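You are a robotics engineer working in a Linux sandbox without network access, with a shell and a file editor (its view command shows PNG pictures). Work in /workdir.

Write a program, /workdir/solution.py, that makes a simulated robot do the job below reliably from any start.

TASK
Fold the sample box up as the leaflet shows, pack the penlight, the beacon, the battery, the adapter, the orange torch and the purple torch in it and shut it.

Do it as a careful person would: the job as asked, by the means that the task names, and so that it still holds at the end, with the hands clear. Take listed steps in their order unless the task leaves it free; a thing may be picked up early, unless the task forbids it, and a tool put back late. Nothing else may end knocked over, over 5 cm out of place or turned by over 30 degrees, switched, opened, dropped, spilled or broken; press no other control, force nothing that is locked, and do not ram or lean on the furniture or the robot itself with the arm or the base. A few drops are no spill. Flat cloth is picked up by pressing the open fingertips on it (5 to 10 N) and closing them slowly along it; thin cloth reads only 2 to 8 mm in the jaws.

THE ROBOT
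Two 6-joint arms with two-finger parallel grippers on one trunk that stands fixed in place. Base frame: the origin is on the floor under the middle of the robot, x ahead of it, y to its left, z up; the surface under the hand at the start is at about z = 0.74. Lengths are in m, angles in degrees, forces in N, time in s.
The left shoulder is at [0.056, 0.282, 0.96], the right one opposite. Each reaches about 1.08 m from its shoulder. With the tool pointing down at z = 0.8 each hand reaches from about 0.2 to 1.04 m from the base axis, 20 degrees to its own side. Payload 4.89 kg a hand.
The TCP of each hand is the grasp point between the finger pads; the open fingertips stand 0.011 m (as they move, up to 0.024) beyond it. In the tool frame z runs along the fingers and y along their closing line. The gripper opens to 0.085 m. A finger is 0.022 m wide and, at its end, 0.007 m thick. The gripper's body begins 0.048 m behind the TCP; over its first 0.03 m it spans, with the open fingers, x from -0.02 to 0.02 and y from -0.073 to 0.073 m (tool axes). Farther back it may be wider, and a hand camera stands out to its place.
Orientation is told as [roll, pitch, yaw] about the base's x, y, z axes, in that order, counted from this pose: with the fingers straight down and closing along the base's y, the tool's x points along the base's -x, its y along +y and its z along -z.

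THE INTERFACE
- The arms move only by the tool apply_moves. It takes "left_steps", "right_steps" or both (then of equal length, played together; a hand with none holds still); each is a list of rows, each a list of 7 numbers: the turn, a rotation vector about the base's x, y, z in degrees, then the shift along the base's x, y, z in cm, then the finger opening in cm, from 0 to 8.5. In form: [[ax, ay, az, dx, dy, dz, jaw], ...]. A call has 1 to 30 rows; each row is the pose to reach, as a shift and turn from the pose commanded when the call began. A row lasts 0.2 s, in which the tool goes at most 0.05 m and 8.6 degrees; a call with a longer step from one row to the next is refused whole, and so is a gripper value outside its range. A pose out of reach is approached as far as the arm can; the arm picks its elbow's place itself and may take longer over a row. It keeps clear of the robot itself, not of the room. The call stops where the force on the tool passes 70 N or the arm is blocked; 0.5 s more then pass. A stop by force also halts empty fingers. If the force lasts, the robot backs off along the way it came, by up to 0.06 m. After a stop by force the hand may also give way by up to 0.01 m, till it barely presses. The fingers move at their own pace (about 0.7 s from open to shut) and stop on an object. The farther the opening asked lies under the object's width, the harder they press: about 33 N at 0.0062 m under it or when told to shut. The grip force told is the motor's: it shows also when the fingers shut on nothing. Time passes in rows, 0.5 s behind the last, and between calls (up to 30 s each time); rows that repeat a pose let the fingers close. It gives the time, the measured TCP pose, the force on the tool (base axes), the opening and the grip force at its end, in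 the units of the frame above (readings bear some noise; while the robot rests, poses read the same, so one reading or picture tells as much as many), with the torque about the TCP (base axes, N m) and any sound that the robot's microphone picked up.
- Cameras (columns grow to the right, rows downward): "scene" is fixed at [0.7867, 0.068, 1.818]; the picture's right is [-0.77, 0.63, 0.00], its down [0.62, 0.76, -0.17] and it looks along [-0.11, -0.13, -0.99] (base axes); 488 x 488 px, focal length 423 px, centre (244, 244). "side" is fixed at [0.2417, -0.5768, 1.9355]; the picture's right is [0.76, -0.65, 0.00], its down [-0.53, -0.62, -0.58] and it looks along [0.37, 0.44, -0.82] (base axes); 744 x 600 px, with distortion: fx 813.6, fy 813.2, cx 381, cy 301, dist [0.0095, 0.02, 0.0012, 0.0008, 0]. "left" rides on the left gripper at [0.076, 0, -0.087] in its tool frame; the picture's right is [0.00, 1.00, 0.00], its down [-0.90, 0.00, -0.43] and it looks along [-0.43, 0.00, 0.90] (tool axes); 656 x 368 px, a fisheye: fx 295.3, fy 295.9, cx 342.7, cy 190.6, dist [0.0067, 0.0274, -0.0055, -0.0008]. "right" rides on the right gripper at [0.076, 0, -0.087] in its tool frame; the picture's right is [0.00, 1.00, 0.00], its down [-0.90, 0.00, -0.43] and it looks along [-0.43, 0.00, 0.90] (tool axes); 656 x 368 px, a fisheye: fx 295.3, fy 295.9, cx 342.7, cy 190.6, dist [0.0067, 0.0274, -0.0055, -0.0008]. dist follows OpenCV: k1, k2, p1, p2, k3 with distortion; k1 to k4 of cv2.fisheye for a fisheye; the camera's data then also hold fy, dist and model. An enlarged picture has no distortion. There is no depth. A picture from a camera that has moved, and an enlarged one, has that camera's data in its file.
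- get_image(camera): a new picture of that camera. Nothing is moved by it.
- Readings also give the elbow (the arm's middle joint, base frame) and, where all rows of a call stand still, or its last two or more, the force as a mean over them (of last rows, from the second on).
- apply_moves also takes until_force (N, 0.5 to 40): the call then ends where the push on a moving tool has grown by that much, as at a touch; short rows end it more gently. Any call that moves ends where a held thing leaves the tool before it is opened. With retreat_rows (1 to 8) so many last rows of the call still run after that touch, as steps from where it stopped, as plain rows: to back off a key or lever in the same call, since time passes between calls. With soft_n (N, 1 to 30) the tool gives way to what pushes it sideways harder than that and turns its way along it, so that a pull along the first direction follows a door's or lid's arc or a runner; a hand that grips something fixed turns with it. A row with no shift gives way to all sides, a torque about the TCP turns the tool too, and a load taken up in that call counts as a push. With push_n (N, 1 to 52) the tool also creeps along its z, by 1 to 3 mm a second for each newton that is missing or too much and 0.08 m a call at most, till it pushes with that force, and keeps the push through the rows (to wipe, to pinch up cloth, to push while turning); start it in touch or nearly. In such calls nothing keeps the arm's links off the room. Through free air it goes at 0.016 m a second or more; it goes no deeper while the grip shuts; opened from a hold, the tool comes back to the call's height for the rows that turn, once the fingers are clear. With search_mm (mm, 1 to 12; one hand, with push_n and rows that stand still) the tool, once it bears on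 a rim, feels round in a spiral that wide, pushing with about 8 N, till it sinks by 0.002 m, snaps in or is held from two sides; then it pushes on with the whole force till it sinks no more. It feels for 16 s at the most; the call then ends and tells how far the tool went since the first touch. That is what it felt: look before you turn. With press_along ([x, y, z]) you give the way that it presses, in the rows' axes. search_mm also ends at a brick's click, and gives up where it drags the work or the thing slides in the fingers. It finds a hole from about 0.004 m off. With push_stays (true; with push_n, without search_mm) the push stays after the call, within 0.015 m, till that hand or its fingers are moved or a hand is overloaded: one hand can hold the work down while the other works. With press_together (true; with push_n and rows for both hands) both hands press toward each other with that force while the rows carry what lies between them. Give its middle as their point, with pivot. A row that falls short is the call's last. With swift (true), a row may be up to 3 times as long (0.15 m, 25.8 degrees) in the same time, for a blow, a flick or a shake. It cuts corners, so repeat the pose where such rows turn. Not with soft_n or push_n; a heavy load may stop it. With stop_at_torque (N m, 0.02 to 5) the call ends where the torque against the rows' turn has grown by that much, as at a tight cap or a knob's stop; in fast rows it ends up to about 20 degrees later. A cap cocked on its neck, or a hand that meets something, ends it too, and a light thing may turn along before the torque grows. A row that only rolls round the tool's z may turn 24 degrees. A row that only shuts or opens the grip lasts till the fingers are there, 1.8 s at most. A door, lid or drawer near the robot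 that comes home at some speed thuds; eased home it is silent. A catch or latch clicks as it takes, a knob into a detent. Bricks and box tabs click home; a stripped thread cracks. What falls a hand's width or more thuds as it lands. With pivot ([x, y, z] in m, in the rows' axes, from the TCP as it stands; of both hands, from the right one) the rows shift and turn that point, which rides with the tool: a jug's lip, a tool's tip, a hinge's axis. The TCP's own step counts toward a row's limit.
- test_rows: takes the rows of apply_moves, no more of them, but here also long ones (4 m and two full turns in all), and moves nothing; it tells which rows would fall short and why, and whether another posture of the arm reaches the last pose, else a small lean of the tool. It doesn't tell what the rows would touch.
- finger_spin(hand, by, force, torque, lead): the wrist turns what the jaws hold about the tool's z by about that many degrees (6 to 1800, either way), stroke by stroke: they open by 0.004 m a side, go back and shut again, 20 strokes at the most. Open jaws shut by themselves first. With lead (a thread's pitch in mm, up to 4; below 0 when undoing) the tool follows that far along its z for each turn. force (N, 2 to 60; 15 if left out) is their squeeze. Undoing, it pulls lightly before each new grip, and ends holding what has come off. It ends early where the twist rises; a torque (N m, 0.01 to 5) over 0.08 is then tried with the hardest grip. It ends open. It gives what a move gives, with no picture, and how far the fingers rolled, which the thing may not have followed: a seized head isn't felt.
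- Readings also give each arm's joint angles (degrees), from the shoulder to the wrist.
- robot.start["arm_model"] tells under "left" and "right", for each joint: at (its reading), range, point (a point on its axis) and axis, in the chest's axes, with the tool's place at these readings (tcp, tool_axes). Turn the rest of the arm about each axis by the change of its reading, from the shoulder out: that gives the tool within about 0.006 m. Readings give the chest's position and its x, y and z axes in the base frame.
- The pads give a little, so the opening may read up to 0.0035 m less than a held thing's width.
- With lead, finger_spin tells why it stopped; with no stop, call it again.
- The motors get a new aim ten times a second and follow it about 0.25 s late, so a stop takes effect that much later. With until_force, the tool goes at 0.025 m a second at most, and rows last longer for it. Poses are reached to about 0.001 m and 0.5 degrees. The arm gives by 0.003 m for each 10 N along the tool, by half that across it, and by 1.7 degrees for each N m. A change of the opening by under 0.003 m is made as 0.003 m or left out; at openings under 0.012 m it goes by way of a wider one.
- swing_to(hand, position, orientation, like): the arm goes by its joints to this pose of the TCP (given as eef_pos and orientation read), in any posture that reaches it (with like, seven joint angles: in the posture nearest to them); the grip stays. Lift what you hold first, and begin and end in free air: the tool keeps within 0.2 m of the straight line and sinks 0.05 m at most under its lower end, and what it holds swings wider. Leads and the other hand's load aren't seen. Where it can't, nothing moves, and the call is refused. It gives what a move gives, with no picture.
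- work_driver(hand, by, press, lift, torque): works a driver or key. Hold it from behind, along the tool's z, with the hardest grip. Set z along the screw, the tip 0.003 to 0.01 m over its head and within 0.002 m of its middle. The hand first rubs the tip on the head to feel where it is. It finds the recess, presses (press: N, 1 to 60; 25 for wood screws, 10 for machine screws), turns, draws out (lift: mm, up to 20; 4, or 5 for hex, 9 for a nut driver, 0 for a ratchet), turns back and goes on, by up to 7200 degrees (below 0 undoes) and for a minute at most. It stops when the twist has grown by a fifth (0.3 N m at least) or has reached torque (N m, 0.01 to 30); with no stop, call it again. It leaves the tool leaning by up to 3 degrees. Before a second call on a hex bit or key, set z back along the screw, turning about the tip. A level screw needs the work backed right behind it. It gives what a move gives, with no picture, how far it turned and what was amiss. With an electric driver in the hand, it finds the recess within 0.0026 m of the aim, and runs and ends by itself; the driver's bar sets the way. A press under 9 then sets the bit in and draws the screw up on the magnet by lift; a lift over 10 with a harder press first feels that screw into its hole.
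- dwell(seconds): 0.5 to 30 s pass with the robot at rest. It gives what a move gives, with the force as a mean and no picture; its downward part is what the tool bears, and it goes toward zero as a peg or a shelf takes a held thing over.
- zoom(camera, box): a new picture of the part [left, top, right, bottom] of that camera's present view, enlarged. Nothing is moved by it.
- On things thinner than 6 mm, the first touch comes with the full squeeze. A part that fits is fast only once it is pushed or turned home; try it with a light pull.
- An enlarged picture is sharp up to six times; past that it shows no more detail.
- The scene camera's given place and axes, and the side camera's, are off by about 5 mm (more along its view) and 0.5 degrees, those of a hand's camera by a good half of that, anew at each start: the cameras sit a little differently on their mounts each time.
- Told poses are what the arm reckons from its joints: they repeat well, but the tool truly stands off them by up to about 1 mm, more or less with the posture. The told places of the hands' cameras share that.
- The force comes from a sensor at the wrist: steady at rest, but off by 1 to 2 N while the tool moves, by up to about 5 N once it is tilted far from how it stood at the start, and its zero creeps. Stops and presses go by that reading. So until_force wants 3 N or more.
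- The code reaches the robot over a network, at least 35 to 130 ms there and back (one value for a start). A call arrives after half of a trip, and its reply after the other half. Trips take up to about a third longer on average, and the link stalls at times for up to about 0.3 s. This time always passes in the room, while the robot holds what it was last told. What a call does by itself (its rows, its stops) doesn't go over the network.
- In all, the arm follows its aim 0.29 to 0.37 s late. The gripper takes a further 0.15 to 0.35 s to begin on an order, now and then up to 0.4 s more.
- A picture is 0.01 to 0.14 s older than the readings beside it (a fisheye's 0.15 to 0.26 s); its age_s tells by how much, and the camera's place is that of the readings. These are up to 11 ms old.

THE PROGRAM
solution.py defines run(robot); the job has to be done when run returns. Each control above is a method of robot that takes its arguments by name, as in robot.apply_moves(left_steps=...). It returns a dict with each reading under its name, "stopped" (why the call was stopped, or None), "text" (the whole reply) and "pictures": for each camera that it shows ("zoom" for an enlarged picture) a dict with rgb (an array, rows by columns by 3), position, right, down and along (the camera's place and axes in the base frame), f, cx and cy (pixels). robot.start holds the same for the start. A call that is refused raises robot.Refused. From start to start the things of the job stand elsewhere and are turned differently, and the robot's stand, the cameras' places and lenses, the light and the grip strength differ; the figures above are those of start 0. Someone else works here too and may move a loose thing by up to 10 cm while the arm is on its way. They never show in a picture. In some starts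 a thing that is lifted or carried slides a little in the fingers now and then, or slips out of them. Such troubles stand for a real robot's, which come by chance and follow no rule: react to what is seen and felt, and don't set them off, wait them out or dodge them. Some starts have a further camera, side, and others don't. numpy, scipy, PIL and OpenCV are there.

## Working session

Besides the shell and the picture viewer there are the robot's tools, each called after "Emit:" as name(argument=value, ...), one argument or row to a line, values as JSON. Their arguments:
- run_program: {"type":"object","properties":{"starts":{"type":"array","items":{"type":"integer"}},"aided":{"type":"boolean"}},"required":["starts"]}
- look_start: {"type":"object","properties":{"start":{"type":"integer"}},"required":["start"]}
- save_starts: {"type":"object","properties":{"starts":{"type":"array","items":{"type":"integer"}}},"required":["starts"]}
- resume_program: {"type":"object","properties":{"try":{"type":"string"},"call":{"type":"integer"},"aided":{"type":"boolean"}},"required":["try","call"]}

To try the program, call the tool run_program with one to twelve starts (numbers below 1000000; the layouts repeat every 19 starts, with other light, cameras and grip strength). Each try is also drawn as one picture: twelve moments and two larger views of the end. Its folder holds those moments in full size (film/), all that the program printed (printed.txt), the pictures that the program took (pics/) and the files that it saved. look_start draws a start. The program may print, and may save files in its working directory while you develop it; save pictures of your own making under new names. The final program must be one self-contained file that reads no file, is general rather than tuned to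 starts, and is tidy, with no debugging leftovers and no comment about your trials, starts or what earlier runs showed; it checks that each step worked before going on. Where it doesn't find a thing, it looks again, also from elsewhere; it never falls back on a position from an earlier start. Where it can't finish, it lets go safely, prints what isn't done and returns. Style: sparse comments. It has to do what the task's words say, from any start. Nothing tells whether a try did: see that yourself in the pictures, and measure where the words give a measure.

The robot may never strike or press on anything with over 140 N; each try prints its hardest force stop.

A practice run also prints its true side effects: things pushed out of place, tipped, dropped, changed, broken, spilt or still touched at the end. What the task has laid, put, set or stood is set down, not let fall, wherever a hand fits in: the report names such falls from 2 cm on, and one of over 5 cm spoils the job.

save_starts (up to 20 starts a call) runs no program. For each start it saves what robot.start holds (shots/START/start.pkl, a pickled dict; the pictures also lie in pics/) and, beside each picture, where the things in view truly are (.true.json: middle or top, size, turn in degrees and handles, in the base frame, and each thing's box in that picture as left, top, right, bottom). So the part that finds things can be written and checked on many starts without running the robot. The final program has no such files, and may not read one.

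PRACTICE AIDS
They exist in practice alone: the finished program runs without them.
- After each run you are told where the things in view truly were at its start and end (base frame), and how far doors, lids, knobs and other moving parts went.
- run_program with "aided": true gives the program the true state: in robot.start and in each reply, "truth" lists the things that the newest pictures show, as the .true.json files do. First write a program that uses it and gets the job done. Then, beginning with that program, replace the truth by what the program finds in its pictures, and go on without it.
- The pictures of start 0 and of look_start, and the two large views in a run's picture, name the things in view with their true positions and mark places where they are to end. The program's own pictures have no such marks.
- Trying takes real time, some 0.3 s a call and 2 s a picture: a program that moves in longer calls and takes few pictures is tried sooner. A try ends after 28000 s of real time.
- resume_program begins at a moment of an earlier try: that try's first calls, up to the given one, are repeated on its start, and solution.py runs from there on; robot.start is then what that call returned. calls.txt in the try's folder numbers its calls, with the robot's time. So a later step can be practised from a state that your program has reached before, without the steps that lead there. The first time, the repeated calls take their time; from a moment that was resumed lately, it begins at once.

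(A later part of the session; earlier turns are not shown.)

```bash
cd /workdir/dev; cat g_fold.py h_run.py z_dbg.py build.py br.py
```

```text
def ray(out, degrees):
    c, s = cos_sin(degrees)
    return vec(*out, 0) * c + UP * s


class Edge:
    """A flat panel's free edge, worked on with the side of the shut fingertips."""

    def __init__(self, bench, arm, name, length, yaw=0):
        _, crease, self.out, _ = PANELS[name]
        self.bench, self.arm, self.length = bench, arm, length
        self.crease, self.tool = vec(*crease, CARD / 2), bench.box.tool(yaw)

    def at(self, out, up, y=0):
        """The fingers' inner corner this far out from the crease and above it."""
        return self.bench.at(self.crease + vec(*self.out, 0) * (out + PAD) + (0, y, up), self.tool)

    def polar(self):
        spoke = self.bench.box.local(self.arm.tip) - self.crease
        out = spoke[:2] @ self.out - PAD
        return np.hypot(out, spoke[2]), np.degrees(np.arctan2(spoke[2], out))

    def peel(self, y, force):
        """Press the edge towards its crease, so that friction lifts it."""
        arm, axes = self.arm, self.bench.box.axes
        for gap in (0.004, 0.009):
            self.bench.travel(arm, self.at(self.length + gap, 0.035, y))
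            if not arm.touch(self.at(self.length + gap, 0.008, y), 6) and not arm.touch(self.at(self.length + gap, -0.005, y), 3, step=0.002):
                arm.move(self.at(self.length + gap, -0.001, y))
            if arm.tip[2] < TABLE + 0.0022:
                break
        if arm.tip[2] > TABLE + 0.008:
            raise Failed('something lies in the way of the fingers')
        arm.touch(self.bench.offset(arm.aim, -0.014 * ray(self.out, 0)), 5, step=0.002)
        # pulling towards the robot makes the fingertips rise, so that pull is aimed downwards
        for level in sorted({8, force}):
            arm.press(level, axes @ -ray(self.out, 18 * (self.out[0] > 0)))
        off = self.polar()[0] - self.length - 0.001
        if abs(off) < 0.008:
            self.bench.box = self.bench.box.shifted(off * axes[:2, :2] @ self.out)
        radius, angle = self.polar()
        for goal in (14, 33, 50):
            turns = np.linspace(angle, goal, int(np.radians(abs(goal - angle)) * radius / 0.004) + 2)[1:]
            arc = [self.bench.offset(arm.aim, (ray(self.out, a) - ray(self.out, angle)) * radius) for a in turns]
            arm.press(force, axes @ -ray(self.out, (angle + goal) / 2), *arc)
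            radius, angle = self.polar()
            if radius < 0.8 * self.length:
                break
        return off #DBG

    def against(self, angle, y):
        """The fingers against the panel's outer face when it stands at this angle."""
        c, s = cos_sin(angle)
        if angle <= 90:
            return self.at(self.length * c + CARD / 2 * s, min(0.68 * self.length, self.length * s - 0.012), y)
        up = min(0.68 * self.length, 0.8 * self.length * s - CARD / 2 * c)
        return self.at((up + CARD / 2 * c) * c / s + CARD / 2 * s, up, y)

    def fold(self, peel_y, push_y, top, seconds, flat):
        """Lift the panel if it lies flat, then push it over to top; it springs back about half way."""
        arm, outside = self.arm, self.length + 0.007
        if flat:
            self.peel(peel_y, 21)
            arm.withdraw(self.at(outside + 0.002, 0.7 * self.length, peel_y), self.at(outside, 0.012, push_y),
                         self.at(outside - 0.002, 0.004, push_y), step=0.012)
        else:
            self.bench.travel(arm, self.at(outside, 0.004, push_y))
        arm.move(*(self.against(angle, push_y) for angle in (*range(28, top, 9), top)), step=0.008, rest=1)
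        if seconds:
            arm.wait(seconds)
        clear = self.at(self.length * cos_sin(0.45 * top)[0], 0.68 * self.length, push_y)
        arm.move(*(self.against(angle, push_y) for angle in range(top - 10, 90, -15)), clear, step=0.012)
        arm.withdraw(raised(clear, 0.04), step=0.03)


def fold_panels(bench, arm, plans, lookout):
    """Fold each panel till it is seen to rest at its least angle or more."""
    due = list(plans)
    for attempt in range(4):
        for name in due:
            length, yaw, peel_y, push_y, top, seconds, least = plans[name]
            flat = bench.box.folds.get(name, 0) < 15
            Edge(bench, arm, name, length, yaw).fold(peel_y, push_y, top + 3 * attempt * (not flat), seconds, flat)
            bench.expect({name: least + 6})
            if name in SIDES:
                bench.expect({name.replace('side', ear): -38 for ear in ('front ear', 'back ear')})
        bench.hover(arm, *lookout)
        bench.locate(arm, unknown=due, slack=0.001)
        due = [name for name in due if bench.box.folds[name] < plans[name][-1]]
        if not due:
            return
    raise Failed(' and '.join(due) + ' would not stay folded')


def fold_sides(bench):
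    bench.hold(bench.back, 0.008, 42)
    plans = {name: (WALL, 0, -0.005, -0.062, 167, 10, 89) for name in SIDES}
    fold_panels(bench, bench.front, plans, ((0, -0.1, 0.13), 90))


def fold_ear(bench, arm, name, top, seconds):
    side, crease, out, _ = PANELS[name]
    across, tool = PANELS[side][2], bench.box.tool()
    upright, inward = ray(across, bench.box.folds[side]), ray(across, bench.box.folds[side] + 90)
    hinge = vec(SIDE_X * across[0], crease[1], CARD / 2) + upright * 0.02

    def against(angle, gap=0):
        c, s = cos_sin(angle)
        normal = (vec(*out, 0) * s - inward * c) * (1, 1, 0)
        normal /= np.linalg.norm(normal)
        standoff = CARD / 2 + gap + abs(normal) @ (PAD, 0.008, 0)
        return bench.at(hinge + (vec(*out, 0) * c + inward * s) * 0.038 + normal * standoff, tool)

    first = min(bench.box.folds[name], 0.5 * top)
    bench.travel(arm, against(first, 0.014))
    arm.move(*map(against, np.linspace(first, top, 14)), step=0.012, rest=1)
    arm.wait(seconds)
    arm.move(*map(against, np.linspace(top, 70, 6)), step=0.015)
    arm.move(raised(arm.aim, 0.05))
    bench.expect({name: 0.59 * top})


def fold_ears(bench):
    for holder, ear, top, seconds in ((bench.back, 'front ear', 151, 10), (bench.front, 'back ear', 160, 10)):
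        arm = bench.other(holder)
        if holder is bench.front:
            bench.let_go(arm)
            bench.park(arm)
            bench.hold(holder, -0.02, 25)
        due = ['near ' + ear, 'far ' + ear]
        for _ in range(3):
            for name in due:
                fold_ear(bench, arm, name, top, seconds)
            bench.hover(arm, (0.03, PANELS[due[0]][1][1] * 1.3, 0.13))
            bench.locate(arm)
            due = [name for name in due if bench.box.folds[name] < 55]
            if not due:
                break
        else:
            raise Failed(' and '.join(due) + ' would not stay folded')
    bench.let_go(bench.front)
    bench.park(bench.front)


def roll_front_wall(bench):
    """Raise the front wall, roll the inner wall over the ears and press its tabs into the slots."""
    arm = bench.front
    bench.hold(bench.back, 0.037, 40)
    edge = Edge(bench, arm, 'front', -FRONT_EDGE - WALL_Y, 90)
    upright, leaning = bench.box.tool(90), bench.box.tool(90, lean_y=9)

    def path(tool, *points):
        return [bench.at((0, y / 1000, z / 1000), tool) for y, z in points]

    for attempt in range(3):
        arm.clicks = 0
        edge.peel(0, 8)
        arm.withdraw(*path(upright, (-207, 55), (-212, 30), (-210, 6)), step=0.01)
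        arm.move(*path(upright, (-201, 14), (-181, 44), (-156, 66), (-131, 79), (-111, 83), (-91, 83)), step=0.008)
        arm.move(*path(upright, (-76, 79), (-66, 70), (-58, 60), (-53, 51), (-50, 41), (-51, 30), (-54, 22)),
                 *path(leaning, (-49, 12), (-49, 6.5), (-66, 6.5)), step=0.004)
        arm.move(*path(leaning, (-80.6 - attempt, 6.5)), step=0.002, rest=2)
        arm.move(*path(leaning, (-60, 10), (-60, 70)), *path(upright, (-88, 70), (-88, 60)), step=0.012)
        arm.move(*path(upright, (-88, 44 - attempt)), step=0.002, rest=3)
        arm.withdraw(*path(upright, (-88, 90)))
        if arm.clicks >= 2:
            break
    else:
        raise Failed('the tabs did not click into their slots')
    bench.expect({name: 90 for name in (*SIDES, 'near front ear', 'far front ear', 'front', 'top', 'inner')})
    bench.let_go(bench.back)
    bench.park(bench.back)


def crease_lid(bench):
    """Crease the wings and the flap while the table backs the lid. The flap's spring will hold it shut."""
    bench.hold(bench.front, 0.2, 42)
    plans = {name: (FLAP, 0, 0.215, 0.275, 158, 10, 87) for name in WINGS[::-1]}
    plans['flap'] = (FLAP, -90, 0, 0, 92, 0, 38)
    fold_panels(bench, bench.back, plans, ((0, 0.34, 0.13), -90))
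    bench.let_go(bench.front)


def behind_lid(bench, angle):
    """The fingers against the lid's outside; the angle is that of the back wall and the lid together."""
    lean = np.interp(angle, (20, 50, 100, 160), (46, 35, 35, 12))
    reach = np.interp(angle, (100, 140), (0.148, 0.065))
    finger, across = ray((0, 1), 90 - lean), ray((0, 1), -lean)
    lid, normal = ray((0, 1), angle), ray((0, 1), angle - 90)
    hinge = vec(0, WALL_Y, CARD / 2) + WALL * ray((0, 1), min(angle, 90))
    if angle < 90 - lean:
        point = hinge + LID * lid - (LID - reach) * finger + (PAD + CARD / 2) * across
    else:
        point = hinge + reach * lid + normal * (CARD / 2 + PAD * abs(across @ normal))
    return bench.at(point, bench.box.tool(-90, lean_y=lean))


def lift_lid(bench):
    """Swing the lid up by its flap, far enough for it to rest where fingers fit behind it."""
    arm, first = bench.back, bench.box.folds.get('back', 0)

    def at_flap(angle, jaw=0):
        flap = angle + np.interp(angle, (0, 35, 72), (68, 52, 38))
        point = vec(0, WALL_Y, CARD / 2) + (WALL + LID) * ray((0, 1), angle) + 0.019 * ray((0, 1), flap)
        return bench.at(point, bench.box.tool(lean_y=90 - flap), jaw)

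    def backed_off(pose):
        return pose._replace(position=pose.position - pose.rotation[:, 2] * 0.05)

    astride = bench.offset(at_flap(first, 0.04), 0.008 * ray((0, 1), first - 22))
    bench.travel(arm, backed_off(astride))
    arm.move(astride, step=0.02)
    arm.move(at_flap(first, 0.025), at_flap(first), rest=4)
    arm.move(*map(at_flap, np.linspace(first, 72, 16)), step=0.02)
    arm.wait(6)
    arm.move(*map(at_flap, range(66, 25, -5)), step=0.02)
    arm.set_jaw(0.05)
    arm.move(backed_off(arm.aim))
    bench.expect({'back': 25})


def reach_behind(bench):
    """Bring the fingers in behind the lid; gives the angle at which they stand."""
    angle = bench.box.folds['back'] + bench.box.folds.get('lid', 0) - 8
    bench.travel(bench.back, bench.offset(behind_lid(bench, angle), (0, 0.06, 0)))
    bench.back.move(behind_lid(bench, angle), step=0.02)
    return round(angle)


def raise_lid(bench):
    arm = bench.back
    bench.hold(bench.front, -0.02, 25)
    for _ in range(4):
        lifted = bench.box.folds.get('back', 0) > 18
        if lifted:
            arm.move(*(behind_lid(bench, angle) for angle in range(reach_behind(bench), 103, 4)), step=0.02)
            arm.wait(6)
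            arm.move(*(behind_lid(bench, angle) for angle in range(95, 29, -5)), step=0.02)
            arm.move(bench.offset(arm.aim, (0, 0.05, 0)))
            bench.expect(LID_UP)
        else:
            lift_lid(bench)
        bench.park(arm)
        bench.locate(arm, unknown=['back'], slack=0.001)
        if lifted and bench.box.folds['back'] > 32:
            return bench.let_go(bench.front)
    raise Failed('the back wall would not stay up')


def tuck_flap(bench):
    """Lower the lid with one hand while the other steadies the box and turns the flap in."""
    front, back = bench.front, bench.back

    def corner(y, z, lean, side):
        """The front hand leaning outwards with its outer (-1) or inner (1) corner at y, z."""
        c, s = cos_sin(lean)
        return bench.at((0, y - side * PAD * c, z - side * PAD * s), bench.box.tool(90, lean_y=-lean))

    def at_flap(lid, flap, lean):
        """The front hand against the flap's edge, with the flap pointing down by its angle."""
        _, y, z = vec(0, WALL_Y - CARD / 2, RIM) + LID * ray((0, 1), lid) + FLAP * ray((0, -1), -flap)
        under = min(0.027, z - 0.059)
        return corner(y + under * np.tan(np.radians(lean)), z - under, lean, 1)

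    def lower(*angles, step):
        back.move(*(behind_lid(bench, angle) for angle in angles), step=step)

    bench.travel(front, corner(-0.088, 0.062, 40, -1))
    if not front.touch(corner(-0.088, 0.045, 40, -1)):
        raise Failed('the front wall is not where it was seen')
    front.press(15, -UP, push_stays=True)
    lower(*range(reach_behind(bench), 151, 5), 153, step=0.02)
    front.withdraw(corner(-0.088, 0.062, 40, -1), corner(-0.14, 0.07, 40, -1), corner(-0.13, 0.075, 0, 1))
    lower(158, 162, step=0.008)
    front.move(*(at_flap(159, angle, 0) for angle in (20, 30, 38, 45)), step=0.006)
    # the flap's edge has to slide down the finger as it turns in: that friction keeps the box from sliding
    stages = np.linspace((159, 45, 0, 162), (165, 88, 16, 171), 13)[1:]
    move_together(front, [at_flap(*stage[:3]) for stage in stages],
                  back, [behind_lid(bench, stage[3]) for stage in stages])
    lower(176, step=0.002)
    front.move(corner(-0.1, 0.062, 16, 1), corner(-0.13, 0.09, 16, 1), step=0.015)
    lower(180, step=0.002)
    front.move(corner(-0.13, 0.11, 16, 1), corner(-0.076, 0.1, 16, -1), corner(-0.076, 0.075, 16, -1), step=0.02)
    front.move(corner(-0.076, RIM, 16, -1), step=0.002, rest=2)
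    back.withdraw(raised(back.aim, 0.06))
    front.withdraw(raised(front.aim, 0.06))


def shut(bench):
    for _ in range(3):
        bench.hover(bench.front, (0, -0.1, 0.15), 90)
        bench.locate(bench.front)
        tuck_flap(bench)
        bench.expect({name: 90 for name in PANELS if name != 'base'})
        bench.review(['lid', 'back'])
        if bench.box.folds['lid'] + bench.box.folds['back'] > 176:
            return
    raise Failed('the lid would not stay shut')


# what is done, by which function, and the creases that it leaves at any angle when it is broken off
STEPS = (
    ('finding the blank', find_blank, ()),
    ('making room', make_room, ()),
    ('folding up the sides', fold_sides, SIDES),
    ('folding in the ears', fold_ears, EARS),
    ('rolling the front wall', roll_front_wall, ('front', 'top', 'inner')),
    ('creasing the wings and the flap', crease_lid, (*WINGS, 'flap')),
    ('raising the back wall and the lid', raise_lid, ('back',)),
    ('packing', pack, ()),
    ('shutting the box', shut, ('back', 'lid')),
)


def release(bench):
    """Set down what is held and draw the hands back, the one that pins the box last."""
    for arm in sorted(bench.arms, key=lambda arm: arm.force[2]):
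        try:
            arm.wait(0.5)
            arm.sync()
            if arm.aim.jaw == 0 and arm.opening > 0.012:
                arm.touch(raised(arm.aim, TABLE + 0.02 - arm.position[2]))
            if arm.aim.jaw == 0 and arm.opening > 0.0015:
                arm.set_jaw(arm.opening + 0.012)
            arm.withdraw(arm.reachable(arm.aim._replace(position=arm.aim.position - 0.07 * arm.rotation[:, 2])))
        except (Failed, bench.robot.Refused) as error:
            print(error)


def carry_out(bench, step, creases):
    """Do a step, starting it afresh after trouble; True if it got done."""
    for attempt in range(3):
        try:
            if attempt and bench.box:
                bench.review(creases)
                if bench.box.folds.get('back', 0) < 15:
                    make_room(bench)
            step(bench)
            return True
        except (Failed, bench.robot.Refused) as error:
            print(f'Trouble: {error}')
            release(bench)
    return False


def run(robot):
    bench = Bench(robot)
    for index, (_, step, creases) in enumerate(STEPS):
        if not carry_out(bench, step, creases):
            print('Not done:', '; '.join(title for title, *_ in STEPS[index:]))
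            return
    print('The box is folded, packed and shut.')


# ---------------- development hooks ----------------
import base64, pickle, time, traceback
np.set_printoptions(precision=1, suppress=True, linewidth=220)
class _R:
    def __init__(s, r): s._r, s.calls, s.T, s.fresh, s.t = r, BASE_CALLS, {}, set(), 0; s._note(r.start)
    def _note(s, r):
        s.t = r.get('time', s.t)
        if 'left_contact_force' in r: s.last = r
        if r.get('truth'): s.fresh = set()
        for t in r.get('truth') or []:
            n = t['name'].replace('sample box ', '')
            if n == 'torch' and n in s.fresh and s.T[n]['centre'] != t['centre']: n = 'torch2'
            s.T[n] = t; s.fresh.add(n)
    def __getattr__(s, n):
        f = getattr(s._r, n)
        if n in ('start', 'Refused'): return f
        def g(**k):
            s.calls += 1; r = f(**k); s._note(r)
            st = r.get('stopped')
            if st and 'as was asked' not in st: P('STOP', st[:150], *[_B[0].box.local(r[h + '_eef_pos']) * 1e3 for h in HANDS if h in st and _B[0].box])
            for l in r.get('text', '').split('\n'):
                if 'heard' in l or 'short' in l: P(l[:150])
            return r
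        return g
_B = [None, 0, ('side',)]
FINE = (8,)
def P(*a, lvl=0):
    line = f'[{_B[0].robot.calls} {_B[0].robot.t:.0f}s] ' + ' '.join(map(str, a))
    with open('log.txt', 'a') as f: f.write(line + '\n')
def _short(n): return ''.join(w[0] for w in n.split()) if ' ' in n else n
def _true_folds(b):
    r = b.robot; near, far = ('left', 'right')[::b.box.handed]
    m = lambda n: n.replace(near, 'near').replace(far, 'far').replace('lid wing', 'wing').replace('lid flap', 'flap').replace('wall top', 'top').replace(' wall', '')
    return {m(n): r.T[n]['now'] for n in r.fresh if 'now' in r.T[n]}
def _wrap(owner, name, after):
    f = owner[name] if isinstance(owner, dict) else getattr(owner, name)
    def g(*a, **k):
        out = f(*a, **k); after(out, *a, **k); return out
    owner.__setitem__(name, g) if isinstance(owner, dict) else setattr(owner, name, g)
def _located(out, b, *a, **k):
    r = b.robot; t = _true_folds(b); e = ''
    if 'sample box' in r.fresh: e = f"err {(b.box.pose[:2] - r.T['sample box']['centre'][:2]) @ b.box.axes[:2, :2] * 1e3}"
    P('locate', b.box.pose * (1e3, 1e3, 1), e, 'm%d c%d' % fit_box.info[:2], *[f"{_short(n)}={b.box.folds.get(n, 0):.0f}/{t.get(n, np.nan):.0f}" for n in PANELS if b.box.folds.get(n, 0) not in (0, 90) or abs(t.get(n, b.box.folds.get(n, 0)) - b.box.folds.get(n, 0)) > 2])
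_wrap(Bench, 'locate', _located)
_wrap(globals(), 'fit_box', lambda out, *a, **k: setattr(fit_box, 'info', fit_box.info) or (out is None and P('nofit', *fit_box.info[:3])))
def _moved(out, arm, rows, **how):
    b = _B[0]
    o = np.array(b.robot.last[b.other(arm).side + '_contact_force'])
    if b.box is not None and (VERBOSE or np.linalg.norm(arm.force) > 12 and 'push_n' not in how):
        P('  mv', arm.side[0], len(rows), 'tip', b.box.local(arm.tip) * 1e3, 'f', arm.force @ b.box.axes, 'j%.0f' % (arm.opening * 1e3), *how, *(['o', o @ b.box.axes] if np.linalg.norm(o) > 8 else []), lvl=1)
_wrap(Arm, 'send', _moved)
_send = Arm.send
def _fine(arm, rows, **how):
    b = _B[0]
    if VERBOSE < 2 or how or _B[1] not in FINE or np.linalg.norm(rows[0].position - rows[min(1, len(rows) - 1)].position) > 0.0085: return _send(arm, rows, **how)
    for i in range(0, len(rows), 4):
        st = _send(arm, rows[i:i + 4])
        b.robot.get_image(camera='scene'); t = _true_folds(b)
        P('     ', *[f'{_short(n)}={v:.0f}' for n, v in sorted(t.items()) if abs(v) > 1], 'y=%.0f' % (1e3 * b.box.local(b.robot.T['sample box']['centre'])[1]))
        if st: return st
Arm.send = _fine
_together = move_together
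def move_together(a, ra, c, rc):
    b = _B[0]; n = 2 if VERBOSE > 1 else 30
    for i in range(0, len(ra), n):
        _together(a, ra[i:i + n], c, rc[i:i + n]); _moved(None, a, ra); _moved(None, c, rc)
        if VERBOSE > 1:
            b.robot.get_image(camera='scene'); t = _true_folds(b); P('     ', *[f'{_short(n)}={v:.0f}' for n, v in sorted(t.items()) if abs(v) > 1], 'y=%.0f' % (1e3 * b.box.local(b.robot.T['sample box']['centre'])[1]))
_wrap(Edge, 'peel', lambda out, e, *a: P('peel edge %.1f end %.1f/%.0f' % (out * 1e3, (e.polar()[0] - e.length) * 1e3, e.polar()[1])))
def _found(out, b, name):
    r = b.robot; ts = [r.T[n] for n in r.fresh if n.rstrip('2') == name.split()[-1]]
    e = min(((out.centre - t['centre'][:2]) * 1e3 for t in ts), key=np.linalg.norm) if ts else ''
    P('found', name, out.centre * 1e3, 'err', e, 'size', measure_patch.sizes[out.slant] * 1e3, 'slant %.2f doubt %.1f' % (out.slant, out.doubt * 1e3))
_wrap(globals(), 'find_item', _found)
_wrap(globals(), 'pick_up', lambda out, b, n, **k: P('picked', n, out[0].side, 'w%.1f' % (out[0].opening * 1e3)))
_wrap(globals(), 'set_down', lambda out, arm, n, pose, *a: P('set', n, out, 'dz %.1f' % ((arm.position[2] - pose.position[2] - .06) * 1e3), 'w%.1f' % (arm.opening * 1e3)))
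_wrap(globals(), 'relocate', lambda out, b, n, *a: out and P('relocated', n, b.items[n].centre * 1e3))
_wrap(globals(), 'free_place', lambda out, b, n, sh: out is None and P('NO PLACE', n))
_wrap(globals(), 'slide_blank', lambda out, b, s: P('slid', s * 1e3))
def _survey(out, b, arm):
    r = b.robot; n = r.calls
    cv2.imwrite(f'floor{n:03d}.png', out[1].astype(np.uint8) * 255)
    P('survey', ''.join(k[0] if k[0] in 'ao' else k[:2] for k in KINDS if k in out[0]), *[f"{n[:3]}{np.round(b.box.local(r.T[n]['centre']) * 1e3).astype(int)}" for n in sorted(r.fresh) if n.rstrip('2') in ('penlight', 'beacon', 'battery', 'adapter', 'torch') and max(abs(b.box.local(r.T[n]['centre'])[:2])) < 0.1 and _new(n, r.T[n]['centre'])])
_seen = {}
def _new(n, c):
    n = n.rstrip('2'); old = _seen.setdefault(n, []); new = all(np.linalg.norm(np.subtract(c, o)) > 0.004 for o in old); old.append(c); return new
_wrap(globals(), 'survey_box', _survey)
_wrap(globals(), 'choose_slot', lambda out, n, *a: (max(abs(np.subtract(out, KINDS[n].slot))) > 0.003) and P('slot', n, np.multiply(out, (1e3, 1e3, 1))))
def _save(b, i):
    st = dict(i=i, calls=b.robot.calls, box=(tuple(b.box.pose), b.box.folds) if b.box else None, items={k: tuple(v) for k, v in b.items.items()}, bare=np.packbits(b.bare),
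              arms=[(tuple(a.aim), a.camera.table, a.camera.mount) for a in b.arms])
    pickle.dump(st, open(f'state{i}.pkl', 'wb'))
def _load(b):
    st = pickle.loads(base64.b64decode(STATE)); b.box = Box(*st['box'][0], st['box'][1]); b.items = {k: Sighting(*v) for k, v in st['items'].items()}
    b.bare = np.unpackbits(st['bare'])[:b.bare.size].reshape(MAP_SHAPE) > 0
    for a, (aim, table, mount) in zip(b.arms, st['arms']): a.aim = Pose(*aim); a.camera.table = table; a.camera.mount = mount
    return st['i']
def _traced(step):
    def g(b):
        try: step(b)
        except (Failed, b.robot.Refused) as error:
            P('FAILED', error, [f'{f.name}:{f.lineno}' for f in traceback.extract_tb(error.__traceback__)][1:]); raise
    return g
def run(robot):
    robot = _R(robot); b = _B[0] = Bench(robot); first = _load(b) if STATE else 0
    for i, (title, step, creases) in enumerate(STEPS[:LAST + 1]):
        if i < first: continue
        _save(b, i); P('==', i, title); _B[1] = i
        if not carry_out(b, _traced(step), creases): print('FAILED', title); return
        if i == 0: _located(None, b); P('mounts', [np.r_[a.camera.mount[:3] * 1e3, np.degrees(a.camera.mount[3:])] for a in b.arms], 'missing', [k for k in KINDS if k not in b.items])
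    _save(b, LAST + 1); P('done'); print('done')
# build.py final | build.py dev [last=8] [verbose=0] [run step]
import sys, glob, base64, pickle, py_compile
a = sys.argv[1:] + [None] * 5
src = ''.join(open(f'/workdir/dev/{f}.py').read() for f in ('a_geo', 'b_vis', 'c_items', 'd_arm', 'e_bench', 'f_carry', 'f_pack', 'g_fold', 'h_run'))
if a[0] == 'final':
    src = ''.join(l for l in src.splitlines(True) if '#DBG' not in l)
else:
    state, calls = '', 0
    if a[3]:
        d = sorted(glob.glob(f'/workdir/runs/{a[3]}*'))[0]; raw = open(f'{d}/state{a[4]}.pkl', 'rb').read(); state = base64.b64encode(raw).decode(); calls = pickle.loads(raw)['calls']
        print('resume', d.split('/')[-1], calls)
    src += f'\nLAST, VERBOSE, BASE_CALLS, STATE = {int(a[1] or 8)}, {int(a[2] or 0)}, {calls}, {state!r}\n' + open('/workdir/dev/z_dbg.py').read()
open('/workdir/solution.py', 'w').write(src); py_compile.compile('/workdir/solution.py', doraise=True); print(len(src.splitlines()), 'lines')
import sys, glob, re
runs = sorted(glob.glob('/workdir/runs/*')); a = sys.argv[1]
runs = runs[-int(a[4:] or 1):] if a.startswith('last') else sorted(glob.glob(f'/workdir/runs/{a}*'))
for run in runs:
    out, step, last = [], '', {}
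    for l in open(run + '/log.txt'):
        l = re.sub(r' +', ' ', l.rstrip()).replace('[ ', '['); head, l = l.split('] ', 1); call = head[1:].split()[0]
        if l.startswith('== '): step = l[3]; out.append(f'|{step}@{call}' + (f'/{head.split()[1]}' if step in '278' else ''))
        elif l.startswith('FAILED'): out.append(f'\n  !!{call} ' + re.sub(r'stopped in row|\(the readings.*?one|the force on the tool passed its limit', '', l)[7:200] + '\n  ')
        elif l.startswith('STOP') and 'held thing' in l:
            m = re.search(r'\[(.*?)\]', l)
            if m and float(m[1].split()[2]) > 50 and step in '17' and not last.get('press'): out.append(f'SLIP{call}[{m[1]}]')
        elif l.startswith('locate'):
            vals = []
            for k, v, t in re.findall(r' (\w+)=(-?\d+)/(-?\w+)', l):
                want = {'2': ('ns', 'fs'), '3': ('ns', 'fs', 'nfe', 'ffe', 'nbe', 'fbe'), '5': ('nw', 'fw', 'flap'), '6': ('back',), '8': ('lid', 'back', 'flap')}.get(step, ())
                val = int(t) if t != 'nan' else int(v)
                if k in want and val > -10 and (k not in last or abs(last[k] - val) > 3): vals.append(f'{k}{val}'); last[k] = val
            m = re.search(r'err \[(.*?)\]', l)
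            if m and max(abs(float(x)) for x in m[1].split()) > 2.5: vals.append(f'ERR[{m[1]}]')
            out += vals
        elif l.startswith('mv'):
            if 'push_n' in l: last['press'] = 1
            elif 'until_force' in l: last['press'] = 0
        elif l.startswith('peel'):
            e, r = float(l.split()[2]), float(l.split()[4].split('/')[0])
            if abs(e) > 5 or r < -9: out.append(f'PEEL{call}({e},{r})')
        elif l.startswith('relocated'): out.append('mv:' + l.split()[1][:3])
        elif l.startswith('slid'): out.append(l.replace(' ', ''). replace('.', ' '))
        elif l.startswith('set') and ('False' in l or abs(float(re.search(r'dz (\S+)', l)[1])) > 3): out.append(f'{call}:' + l)
        elif l.startswith('survey'): out.append(re.sub(r'survey (\w*)', lambda m: 'S%d' % len(re.findall('pe|be|ba|a|o|pu', m[1])), l))
        elif l.startswith('found'):
            m = re.search(r'err \[(.*?)\]', l)
            if m and np_norm(m[1]) > 7 if (np_norm := lambda s: sum(float(x) ** 2 for x in s.split()) ** .5) else 0: out.append(f'FOUND{call} {l[6:9]}[{m[1]}]')
        elif l.startswith('heard'): out.append(l[7:].replace('click', 'c').replace(', ', ''))
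        elif l.startswith(('slot', 'nofit', 'done')) or 'NO PLACE' in l: out.append(l[:60])
        elif l.startswith('mounts') and not l.endswith('[]'): out.append(l[l.index('missing'):])
    print('#', run.split('/')[-1], ' '.join(out))
```

```bash
cd /workdir/dev; python3 build.py dev 8 1
```

```text
1490 lines
```

Emit:
run_program(
  starts=[2,5,7,8,10,11,12,14,16,17,18],
  aided=true,
)

```text
start 2: the program ran to its end; ended at 756 s after 379 calls; force stops 0; side effects: none; picture: runs/054_start2/film.png
truly, at the start (base frame, m): sample box middle [0.577, -0.089, 0.741], turned -21.0 degrees; penlight middle [0.597, 0.398, 0.749], turned 59.0 degrees; sample box inside top [0.577, -0.088, 0.743], turned -21.0 degrees; beacon middle [0.724, 0.368, 0.753], turned -82.0 degrees; battery middle [0.499, 0.234, 0.748], turned 45.0 degrees; adapter middle [0.728, -0.255, 0.751], turned -49.0 degrees; torch middle [0.488, -0.338, 0.751], turned -5.0 degrees; torch middle [0.753, -0.341, 0.751], turned -34.0 degrees; sample box left lid wing middle [0.565, 0.162, 0.741], turned to 0.0 degrees (shut 90.0, open 0.0); sample box inner wall middle [0.516, -0.25, 0.741], turned to 0.0 degrees (shut 90.0, open 0.0); sample box wall top middle [0.525, -0.224, 0.741], turned to -0.0 degrees (shut 90.0, open 0.0); sample box front wall middle [0.535, -0.198, 0.741], turned to -0.0 degrees (shut 90.0, open 0.0); sample box lid flap middle [0.696, 0.222, 0.741], turned to 0.0 degrees (shut 90.0, open 0.0); sample box right front ear middle [0.639, -0.239, 0.741], turned to -0.0 degrees (shut 90.0, open 0.0); sample box lid middle [0.658, 0.123, 0.741], turned to 0.0 degrees (shut 90.0, open 0.0); sample box left front ear middle [0.431, -0.159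, 0.741], turned to -0.0 degrees (shut 90.0, open 0.0)
truly, at the end (base frame, m): sample box middle [0.58, -0.102, 0.741], turned -20.0 degrees; penlight middle [0.601, -0.037, 0.752], turned -20.0 degrees; sample box inside top [0.581, -0.1, 0.743], turned -20.0 degrees; beacon middle [0.572, -0.153, 0.756], turned 168.0 degrees; battery middle [0.618, -0.134, 0.751], turned -20.0 degrees; adapter middle [0.547, -0.112, 0.754], turned -22.0 degrees; torch middle [0.549, -0.063, 0.754], turned -18.0 degrees; torch middle [0.62, -0.089, 0.754], turned -15.0 degrees; sample box wall top middle [0.55, -0.185, 0.791], turned to 88.7 degrees (shut 90.0, open 0.0); sample box front wall middle [0.549, -0.188, 0.766], turned to 89.4 degrees (shut 90.0, open 0.0); sample box left front ear middle [0.496, -0.165, 0.766], turned to 89.6 degrees (shut 90.0, open 0.0); sample box inner wall middle [0.551, -0.181, 0.767], turned to 90.5 degrees (shut 90.0, open 0.0); sample box lid flap middle [0.553, -0.177, 0.769], turned to 87.2 degrees (shut 90.0, open 0.0); sample box right front ear middle [0.604, -0.204, 0.766], turned to 89.6 degrees (shut 90.0, open 0.0); sample box lid middle [0.582, -0.095, 0.79], turned to 92.5 degrees (shut 90.0, open 0.0); sample box left lid wing middle [0.505, -0.071, 0.771], turned to 92.6 degrees (shut 90.0, open 0.0)
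truly, parts that move: sample box left lid wing turns from 90 (shut) to 0 (open) degrees: 0 at the start, 0 to 155.4 on the way, 92.6 at the end; sample box inner wall turns from 90 (shut) to 0 (open) degrees: 0 at the start, 0 to 104.6 on the way, 90.5 at the end; sample box wall top turns from 90 (shut) to 0 (open) degrees: -0 at the start, -0 to 98 on the way, 88.7 at the end; sample box front wall turns from 90 (shut) to 0 (open) degrees: -0 at the start, -0 to 90.5 on the way, 89.4 at the end; sample box lid flap turns from 90 (shut) to 0 (open) degrees: 0 at the start, 0 to 121.2 on the way, 87.2 at the end; sample box right front ear turns from 90 (shut) to 0 (open) degrees: -0 at the start, -72.7 to 139.9 on the way, 89.6 at the end; sample box lid turns from 90 (shut) to 0 (open) degrees: 0 at the start, -0.5 to 92.5 on the way, 92.5 at the end; sample box left front ear turns from 90 (shut) to 0 (open) degrees: -0 at the start, -73.2 to 152.9 on the way, 89.6 at the end
done

start 5: the program ran to its end; ended at 199 s after 119 calls; force stops 0; side effects: sample battery is still touched; picture: runs/054_start5/film.png
truly, at the start (base frame, m): sample box middle [0.764, -0.169, 0.741], turned -19.0 degrees; penlight middle [0.729, 0.263, 0.749], turned -85.0 degrees; sample box inside top [0.764, -0.167, 0.743], turned -19.0 degrees; beacon middle [0.647, 0.1, 0.753], turned 21.0 degrees; battery middle [0.959, 0.237, 0.748], turned -12.0 degrees; adapter middle [0.975, -0.218, 0.751], turned 65.0 degrees; torch middle [0.648, -0.426, 0.751], turned -24.0 degrees; torch middle [0.889, -0.458, 0.751], turned 33.0 degrees; sample box inner wall middle [0.707, -0.331, 0.741], turned to 0.0 degrees (shut 90.0, open 0.0); sample box wall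 top middle [0.716, -0.305, 0.741], turned to -0.0 degrees (shut 90.0, open 0.0); sample box left front ear middle [0.62, -0.243, 0.741], turned to -0.0 degrees (shut 90.0, open 0.0); sample box front wall middle [0.725, -0.279, 0.741], turned to -0.0 degrees (shut 90.0, open 0.0); sample box right front ear middle [0.829, -0.317, 0.741], turned to -0.0 degrees (shut 90.0, open 0.0); sample box left lid wing middle [0.745, 0.082, 0.741], turned to 0.0 degrees (shut 90.0, open 0.0); sample box left side middle [0.659, -0.132, 0.741], turned to 0.0 degrees (shut 90.0, open 0.0); sample box right side middle [0.869, -0.206, 0.741], turned to 0.0 degrees (shut 90.0, open 0.0)
truly, at the end (base frame, m): sample box middle [0.732, -0.051, 0.741], turned -21.0 degrees; penlight middle [0.68, 0.341, 0.749], turned 5.0 degrees; sample box inside top [0.733, -0.049, 0.743], turned -21.0 degrees; beacon middle [0.946, 0.303, 0.753], turned 11.0 degrees; battery middle [0.657, -0.214, 0.793], turned -14.0 degrees; adapter middle [0.975, -0.218, 0.751], turned 65.0 degrees; torch middle [0.648, -0.426, 0.751], turned -24.0 degrees; torch middle [0.889, -0.458, 0.751], turned 33.0 degrees; sample box inner wall middle [0.67, -0.211, 0.742], turned to 0.0 degrees (shut 90.0, open 0.0); sample box wall top middle [0.68, -0.185, 0.742], turned to -0.0 degrees (shut 90.0, open 0.0); sample box front wall middle [0.69, -0.159, 0.742], turned to 0.0 degrees (shut 90.0, open 0.0); sample box left front ear middle [0.586, -0.12, 0.742], turned to -0.0 degrees (shut 90.0, open 0.0); sample box right front ear middle [0.793, -0.201, 0.742], turned to -0.0 degrees (shut 90.0, open 0.0); sample box left side middle [0.629, -0.01, 0.742], turned to 0.6 degrees (shut 90.0, open 0.0); sample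 box right side middle [0.836, -0.091, 0.742], turned to 0.4 degrees (shut 90.0, open 0.0); sample box back wall middle [0.775, 0.057, 0.742], turned to 0.0 degrees (shut 90.0, open 0.0)
truly, parts that move: sample box inner wall turns from 90 (shut) to 0 (open) degrees: 0 at the start, 0 to 0 on the way, 0 at the end; sample box wall top turns from 90 (shut) to 0 (open) degrees: -0 at the start, -0 to -0 on the way, -0 at the end; sample box left front ear turns from 90 (shut) to 0 (open) degrees: -0 at the start, -0 to -0 on the way, -0 at the end; sample box front wall turns from 90 (shut) to 0 (open) degrees: -0 at the start, -0 to -0 on the way, 0 at the end; sample box right front ear turns from 90 (shut) to 0 (open) degrees: -0 at the start, -0 to -0 on the way, -0 at the end; sample box left lid wing turns from 90 (shut) to 0 (open) degrees: 0 at the start, 0 to 0.3 on the way, 0.3 at the end; sample box left side turns from 90 (shut) to 0 (open) degrees: 0 at the start, 0 to 0.6 on the way, 0.6 at the end; sample box right side turns from 90 (shut) to 0 (open) degrees: 0 at the start, 0 to 0.4 on the way, 0.4 at the end
Trouble: the left arm stopped: it fell short
the left arm stopped: it fell short
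the right arm stopped: it fell short
Trouble: the left arm stopped: it fell short
the left arm stopped: it fell short
the right arm stopped: it fell short
Trouble: the left arm stopped: it fell short
the left arm stopped: it fell short
the right arm stopped: it fell short
FAILED making room

start 7: the program ran to its end; ended at 770 s after 371 calls; force stops 0; side effects: none; picture: runs/054_start7/film.png
truly, at the start (base frame, m): sample box middle [0.685, -0.038, 0.741], turned 20.0 degrees; penlight middle [0.693, 0.374, 0.749], turned -8.0 degrees; sample box inside top [0.684, -0.037, 0.743], turned 20.0 degrees; beacon middle [0.9, 0.1, 0.753], turned 73.0 degrees; battery middle [0.886, 0.227, 0.748], turned -132.0 degrees; adapter middle [0.68, -0.476, 0.751], turned 5.0 degrees; torch middle [0.671, -0.289, 0.751], turned 12.0 degrees; torch middle [0.799, -0.421, 0.751], turned 37.0 degrees; sample box left lid wing middle [0.51, 0.143, 0.741], turned to 0.0 degrees (shut 90.0, open 0.0); sample box lid middle [0.606, 0.175, 0.741], turned to -0.0 degrees (shut 90.0, open 0.0); sample box left back ear middle [0.541, 0.032, 0.741], turned to 0.0 degrees (shut 90.0, open 0.0); sample box back wall middle [0.644, 0.071, 0.741], turned to -0.0 degrees (shut 90.0, open 0.0); sample box lid flap middle [0.569, 0.275, 0.741], turned to 0.0 degrees (shut 90.0, open 0.0); sample box right lid wing middle [0.7, 0.213, 0.741], turned to 0.0 degrees (shut 90.0, open 0.0); sample box right back ear middle [0.749, 0.109, 0.741], turned to 0.0 degrees (shut 90.0, open 0.0); sample box inner wall middle [0.744, -0.199, 0.741], turned to 0.0 degrees (shut 90.0, open 0.0)
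truly, at the end (base frame, m): sample box middle [0.689, -0.037, 0.741], turned 20.0 degrees; penlight middle [0.663, 0.024, 0.752], turned 20.0 degrees; sample box inside top [0.688, -0.036, 0.743], turned 20.0 degrees; beacon middle [0.717, -0.082, 0.756], turned 3.0 degrees; battery middle [0.734, -0.04, 0.751], turned -163.0 degrees; adapter middle [0.669, -0.068, 0.754], turned 18.0 degrees; torch middle [0.643, -0.03, 0.754], turned 24.0 degrees; torch middle [0.712, -0.002, 0.754], turned 22.0 degrees; sample box wall top middle [0.72, -0.12, 0.791], turned to 87.0 degrees (shut 90.0, open 0.0); sample box front wall middle [0.721, -0.123, 0.766], turned to 89.4 degrees (shut 90.0, open 0.0); sample box left front ear middle [0.666, -0.14, 0.766], turned to 89.6 degrees (shut 90.0, open 0.0); sample box inner wall middle [0.718, -0.117, 0.767], turned to 92.2 degrees (shut 90.0, open 0.0); sample box lid flap middle [0.717, -0.113, 0.769], turned to 86.7 degrees (shut 90.0, open 0.0); sample box right front ear middle [0.773, -0.1, 0.766], turned to 89.6 degrees (shut 90.0, open 0.0); sample box lid middle [0.686, -0.031, 0.79], turned to 92.9 degrees (shut 90.0, open 0.0); sample box left side middle [0.608, -0.068, 0.766], turned to 90.0 degrees (shut 90.0, open 0.0)
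truly, parts that move: sample box left lid wing turns from 90 (shut) to 0 (open) degrees: 0 at the start, 0 to 153 on the way, 91.1 at the end; sample box lid turns from 90 (shut) to 0 (open) degrees: -0 at the start, -0.4 to 92.9 on the way, 92.9 at the end; sample box left back ear turns from 90 (shut) to 0 (open) degrees: 0 at the start, -74.4 to 158.5 on the way, 94.2 at the end; sample box back wall turns from 90 (shut) to 0 (open) degrees: -0 at the start, -0.2 to 90.6 on the way, 87.4 at the end; sample box lid flap turns from 90 (shut) to 0 (open) degrees: 0 at the start, 0 to 105.3 on the way, 86.7 at the end; sample box right lid wing turns from 90 (shut) to 0 (open) degrees: 0 at the start, 0 to 153.9 on the way, 91.7 at the end; sample box right back ear turns from 90 (shut) to 0 (open) degrees: 0 at the start, -71.7 to 157.8 on the way, 93.9 at the end; sample box inner wall turns from 90 (shut) to 0 (open) degrees: 0 at the start, 0 to 106.1 on the way, 92.2 at the end
done

start 8: the program ran to its end; ended at 764 s after 391 calls; force stops 0; side effects: none; picture: runs/054_start8/film.png
truly, at the start (base frame, m): sample box middle [0.585, -0.109, 0.741], turned -9.0 degrees; penlight middle [0.843, 0.335, 0.749], turned -44.0 degrees; sample box inside top [0.585, -0.107, 0.743], turned -9.0 degrees; beacon middle [0.501, 0.23, 0.753], turned -65.0 degrees; battery middle [0.491, 0.307, 0.748], turned -140.0 degrees; adapter middle [0.886, -0.319, 0.751], turned -26.0 degrees; torch middle [0.555, -0.437, 0.751], turned 4.0 degrees; torch middle [0.751, -0.27, 0.751], turned -13.0 degrees; sample box lid flap middle [0.638, 0.221, 0.741], turned to 0.0 degrees (shut 90.0, open 0.0); sample box lid middle [0.621, 0.116, 0.741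], turned to 0.0 degrees (shut 90.0, open 0.0); sample box right lid wing middle [0.722, 0.103, 0.741], turned to 0.0 degrees (shut 90.0, open 0.0); sample box left lid wing middle [0.522, 0.135, 0.741], turned to 0.0 degrees (shut 90.0, open 0.0); sample box inner wall middle [0.558, -0.278, 0.741], turned to 0.0 degrees (shut 90.0, open 0.0); sample box right front ear middle [0.676, -0.242, 0.741], turned to -0.0 degrees (shut 90.0, open 0.0); sample box wall top middle [0.562, -0.251, 0.741], turned to -0.0 degrees (shut 90.0, open 0.0); sample box back wall middle [0.604, 0.006, 0.741], turned to -0.0 degrees (shut 90.0, open 0.0)
truly, at the end (base frame, m): sample box middle [0.555, -0.14, 0.741], turned -23.0 degrees; penlight middle [0.577, -0.078, 0.752], turned -23.0 degrees; sample box inside top [0.555, -0.138, 0.743], turned -23.0 degrees; beacon middle [0.543, -0.191, 0.756], turned -178.0 degrees; battery middle [0.586, -0.172, 0.751], turned 157.0 degrees; adapter middle [0.882, -0.329, 0.751], turned -33.0 degrees; torch middle [0.555, -0.437, 0.751], turned 4.0 degrees; torch middle [0.751, -0.27, 0.751], turned -13.0 degrees; leaflet middle [0.908, -0.205, 0.873], turned -26.0 degrees; sample box lid flap middle [0.659, 0.107, 0.899], turned to 44.1 degrees (shut 90.0, open 0.0); gear carton middle [1.031, -0.512, 0.805], turned -87.0 degrees; sample box right side middle [0.634, -0.174, 0.766], turned to 90.0 degrees (shut 90.0, open 0.0); sample box left lid wing middle [0.553, 0.065, 0.843], turned to 91.7 degrees (shut 90.0, open 0.0); sample box lid middle [0.632, 0.042, 0.826], turned to -1.3 degrees (shut 90.0, open 0.0); sample box right lid wing middle [0.703, 0.002, 0.843], turned to 93.3 degrees (shut 90.0, open 0.0); sample box right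 front ear middle [0.573, -0.244, 0.766], turned to 89.6 degrees (shut 90.0, open 0.0)
truly, parts that move: sample box lid flap turns from 90 (shut) to 0 (open) degrees: 0 at the start, 0 to 89.4 on the way, 44.1 at the end; sample box lid turns from 90 (shut) to 0 (open) degrees: 0 at the start, -1.3 to 10.8 on the way, -1.3 at the end; sample box right lid wing turns from 90 (shut) to 0 (open) degrees: 0 at the start, 0 to 156.6 on the way, 93.3 at the end; sample box left lid wing turns from 90 (shut) to 0 (open) degrees: 0 at the start, 0 to 153.9 on the way, 91.7 at the end; sample box inner wall turns from 90 (shut) to 0 (open) degrees: 0 at the start, 0 to 106.3 on the way, 90.6 at the end; sample box right front ear turns from 90 (shut) to 0 (open) degrees: -0 at the start, -72.6 to 145.9 on the way, 89.6 at the end; sample box wall top turns from 90 (shut) to 0 (open) degrees: -0 at the start, -0 to 97.3 on the way, 88.5 at the end; sample box back wall turns from 90 (shut) to 0 (open) degrees: -0 at the start, -0.2 to 39.4 on the way, 39.4 at the end
Trouble: the adapter could not be picked up
Trouble: the adapter could not be picked up
Trouble: the adapter could not be picked up
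FAILED packing

start 10: the program ran to its end; ended at 917 s after 451 calls; force stops 0; side effects: none; picture: runs/054_start10/film.png
truly, at the start (base frame, m): sample box middle [0.75, -0.064, 0.741], turned -11.0 degrees; penlight middle [0.787, 0.436, 0.749], turned 111.0 degrees; sample box inside top [0.75, -0.063, 0.743], turned -11.0 degrees; beacon middle [0.677, 0.442, 0.753], turned -161.0 degrees; battery middle [0.908, 0.336, 0.748], turned 71.0 degrees; adapter middle [0.953, 0.0, 0.751], turned -143.0 degrees; torch middle [0.6, -0.267, 0.751], turned -11.0 degrees; torch middle [0.71, -0.289, 0.751], turned -16.0 degrees; sample box left front ear middle [0.619, -0.159, 0.741], turned to -0.0 degrees (shut 90.0, open 0.0); sample box inner wall middle [0.718, -0.233, 0.741], turned to 0.0 degrees (shut 90.0, open 0.0); sample box wall top middle [0.723, -0.206, 0.741], turned to -0.0 degrees (shut 90.0, open 0.0); sample box front wall middle [0.728, -0.179, 0.741], turned to -0.0 degrees (shut 90.0, open 0.0); sample box left side middle [0.641, -0.044, 0.741], turned to 0.0 degrees (shut 90.0, open 0.0); sample box right front ear middle [0.837, -0.2, 0.741], turned to -0.0 degrees (shut 90.0, open 0.0); sample box right side middle [0.859, -0.085, 0.741], turned to 0.0 degrees (shut 90.0, open 0.0); sample box lid flap middle [0.812, 0.264, 0.741], turned to 0.0 degrees (shut 90.0, open 0.0)
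truly, at the end (base frame, m): sample box middle [0.73, -0.056, 0.741], turned -11.0 degrees; penlight middle [0.741, 0.008, 0.752], turned 171.0 degrees; sample box inside top [0.73, -0.055, 0.743], turned -11.0 degrees; beacon middle [0.73, -0.11, 0.756], turned 97.0 degrees; battery middle [0.767, -0.081, 0.751], turned 167.0 degrees; adapter middle [0.68, -0.068, 0.754], turned 167.0 degrees; torch middle [0.694, -0.024, 0.754], turned -10.0 degrees; torch middle [0.767, -0.039, 0.754], turned -9.0 degrees; sample box wall top middle [0.713, -0.143, 0.791], turned to 87.7 degrees (shut 90.0, open 0.0); sample box front wall middle [0.712, -0.146, 0.766], turned to 89.4 degrees (shut 90.0, open 0.0); sample box left front ear middle [0.657, -0.132, 0.766], turned to 89.6 degrees (shut 90.0, open 0.0); sample box inner wall middle [0.713, -0.139, 0.767], turned to 91.4 degrees (shut 90.0, open 0.0); sample box lid flap middle [0.714, -0.135, 0.769], turned to 86.6 degrees (shut 90.0, open 0.0); sample box right front ear middle [0.769, -0.154, 0.766], turned to 89.6 degrees (shut 90.0, open 0.0); red gear middle [0.635, -0.625, 0.752], turned -90.0 degrees; sample box lid middle [0.731, -0.049, 0.79], turned to 93.0 degrees (shut 90.0, open 0.0)
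truly, parts that move: sample box left front ear turns from 90 (shut) to 0 (open) degrees: -0 at the start, -73.6 to 148.2 on the way, 89.6 at the end; sample box inner wall turns from 90 (shut) to 0 (open) degrees: 0 at the start, 0 to 106.3 on the way, 91.4 at the end; sample box wall top turns from 90 (shut) to 0 (open) degrees: -0 at the start, -0 to 97.5 on the way, 87.7 at the end; sample box front wall turns from 90 (shut) to 0 (open) degrees: -0 at the start, -0 to 90.5 on the way, 89.4 at the end; sample box left side turns from 90 (shut) to 0 (open) degrees: 0 at the start, 0 to 159.3 on the way, 90 at the end; sample box right front ear turns from 90 (shut) to 0 (open) degrees: -0 at the start, -71.5 to 144.7 on the way, 89.6 at the end; sample box right side turns from 90 (shut) to 0 (open) degrees: 0 at the start, 0 to 158.6 on the way, 90 at the end; sample box lid flap turns from 90 (shut) to 0 (open) degrees: 0 at the start, 0 to 104.3 on the way, 86.6 at the end
done

start 11: the program ran to its end; ended at 744 s after 363 calls; force stops 0; side effects: none; picture: runs/054_start11/film.png
truly, at the start (base frame, m): sample box middle [0.61, -0.162, 0.741], turned -1.0 degrees; penlight middle [0.61, 0.291, 0.749], turned 55.0 degrees; sample box inside top [0.61, -0.16, 0.743], turned -1.0 degrees; beacon middle [0.774, 0.316, 0.753], turned -12.0 degrees; battery middle [0.765, 0.164, 0.748], turned 3.0 degrees; adapter middle [0.684, -0.554, 0.751], turned -22.0 degrees; torch middle [0.503, -0.378, 0.751], turned 6.0 degrees; torch middle [0.691, -0.407, 0.751], turned 32.0 degrees; sample box left front ear middle [0.496, -0.277, 0.741], turned to -0.0 degrees (shut 90.0, open 0.0); sample box inner wall middle [0.606, -0.333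, 0.741], turned to 0.0 degrees (shut 90.0, open 0.0); sample box wall top middle [0.607, -0.306, 0.741], turned to -0.0 degrees (shut 90.0, open 0.0); sample box front wall middle [0.607, -0.278, 0.741], turned to -0.0 degrees (shut 90.0, open 0.0); sample box left lid wing middle [0.514, 0.071, 0.741], turned to 0.0 degrees (shut 90.0, open 0.0); sample box lid middle [0.615, 0.065, 0.741], turned to 0.0 degrees (shut 90.0, open 0.0); sample box lid flap middle [0.617, 0.172, 0.741], turned to 0.0 degrees (shut 90.0, open 0.0); sample box left side middle [0.499, -0.159, 0.741], turned to 0.0 degrees (shut 90.0, open 0.0)
truly, at the end (base frame, m): sample box middle [0.615, -0.165, 0.741], turned -1.0 degrees; penlight middle [0.614, -0.097, 0.752], turned -1.0 degrees; sample box inside top [0.615, -0.163, 0.743], turned -1.0 degrees; beacon middle [0.624, -0.217, 0.756], turned -103.0 degrees; battery middle [0.661, -0.183, 0.751], turned -3.0 degrees; adapter middle [0.587, -0.186, 0.754], turned -4.0 degrees; torch middle [0.576, -0.141, 0.754], turned 2.0 degrees; torch middle [0.649, -0.141, 0.754], turned 3.0 degrees; sample box wall top middle [0.613, -0.253, 0.791], turned to 88.5 degrees (shut 90.0, open 0.0); sample box front wall middle [0.613, -0.257, 0.766], turned to 89.4 degrees (shut 90.0, open 0.0); sample box left front ear middle [0.556, -0.252, 0.766], turned to 89.6 degrees (shut 90.0, open 0.0); sample box inner wall middle [0.613, -0.25, 0.767], turned to 90.7 degrees (shut 90.0, open 0.0); sample box lid flap middle [0.613, -0.245, 0.769], turned to 86.7 degrees (shut 90.0, open 0.0); sample box right front ear middle [0.67, -0.255, 0.766], turned to 89.6 degrees (shut 90.0, open 0.0); sample box lid middle [0.615, -0.158, 0.79], turned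 to 93.0 degrees (shut 90.0, open 0.0); sample box left side middle [0.529, -0.163, 0.766], turned to 90.0 degrees (shut 90.0, open 0.0)
truly, parts that move: sample box left front ear turns from 90 (shut) to 0 (open) degrees: -0 at the start, -74.4 to 149.6 on the way, 89.6 at the end; sample box inner wall turns from 90 (shut) to 0 (open) degrees: 0 at the start, 0 to 107.7 on the way, 90.7 at the end; sample box wall top turns from 90 (shut) to 0 (open) degrees: -0 at the start, -0 to 97.5 on the way, 88.5 at the end; sample box front wall turns from 90 (shut) to 0 (open) degrees: -0 at the start, -0 to 90.4 on the way, 89.4 at the end; sample box left lid wing turns from 90 (shut) to 0 (open) degrees: 0 at the start, 0 to 153.9 on the way, 91.7 at the end; sample box lid turns from 90 (shut) to 0 (open) degrees: 0 at the start, -0.4 to 93 on the way, 93 at the end; sample box lid flap turns from 90 (shut) to 0 (open) degrees: 0 at the start, 0 to 107 on the way, 86.7 at the end; sample box left side turns from 90 (shut) to 0 (open) degrees: 0 at the start, 0 to 159.5 on the way, 90 at the end
done

start 12: the program ran to its end; ended at 872 s after 431 calls; force stops 0; side effects: none; picture: runs/054_start12/film.png
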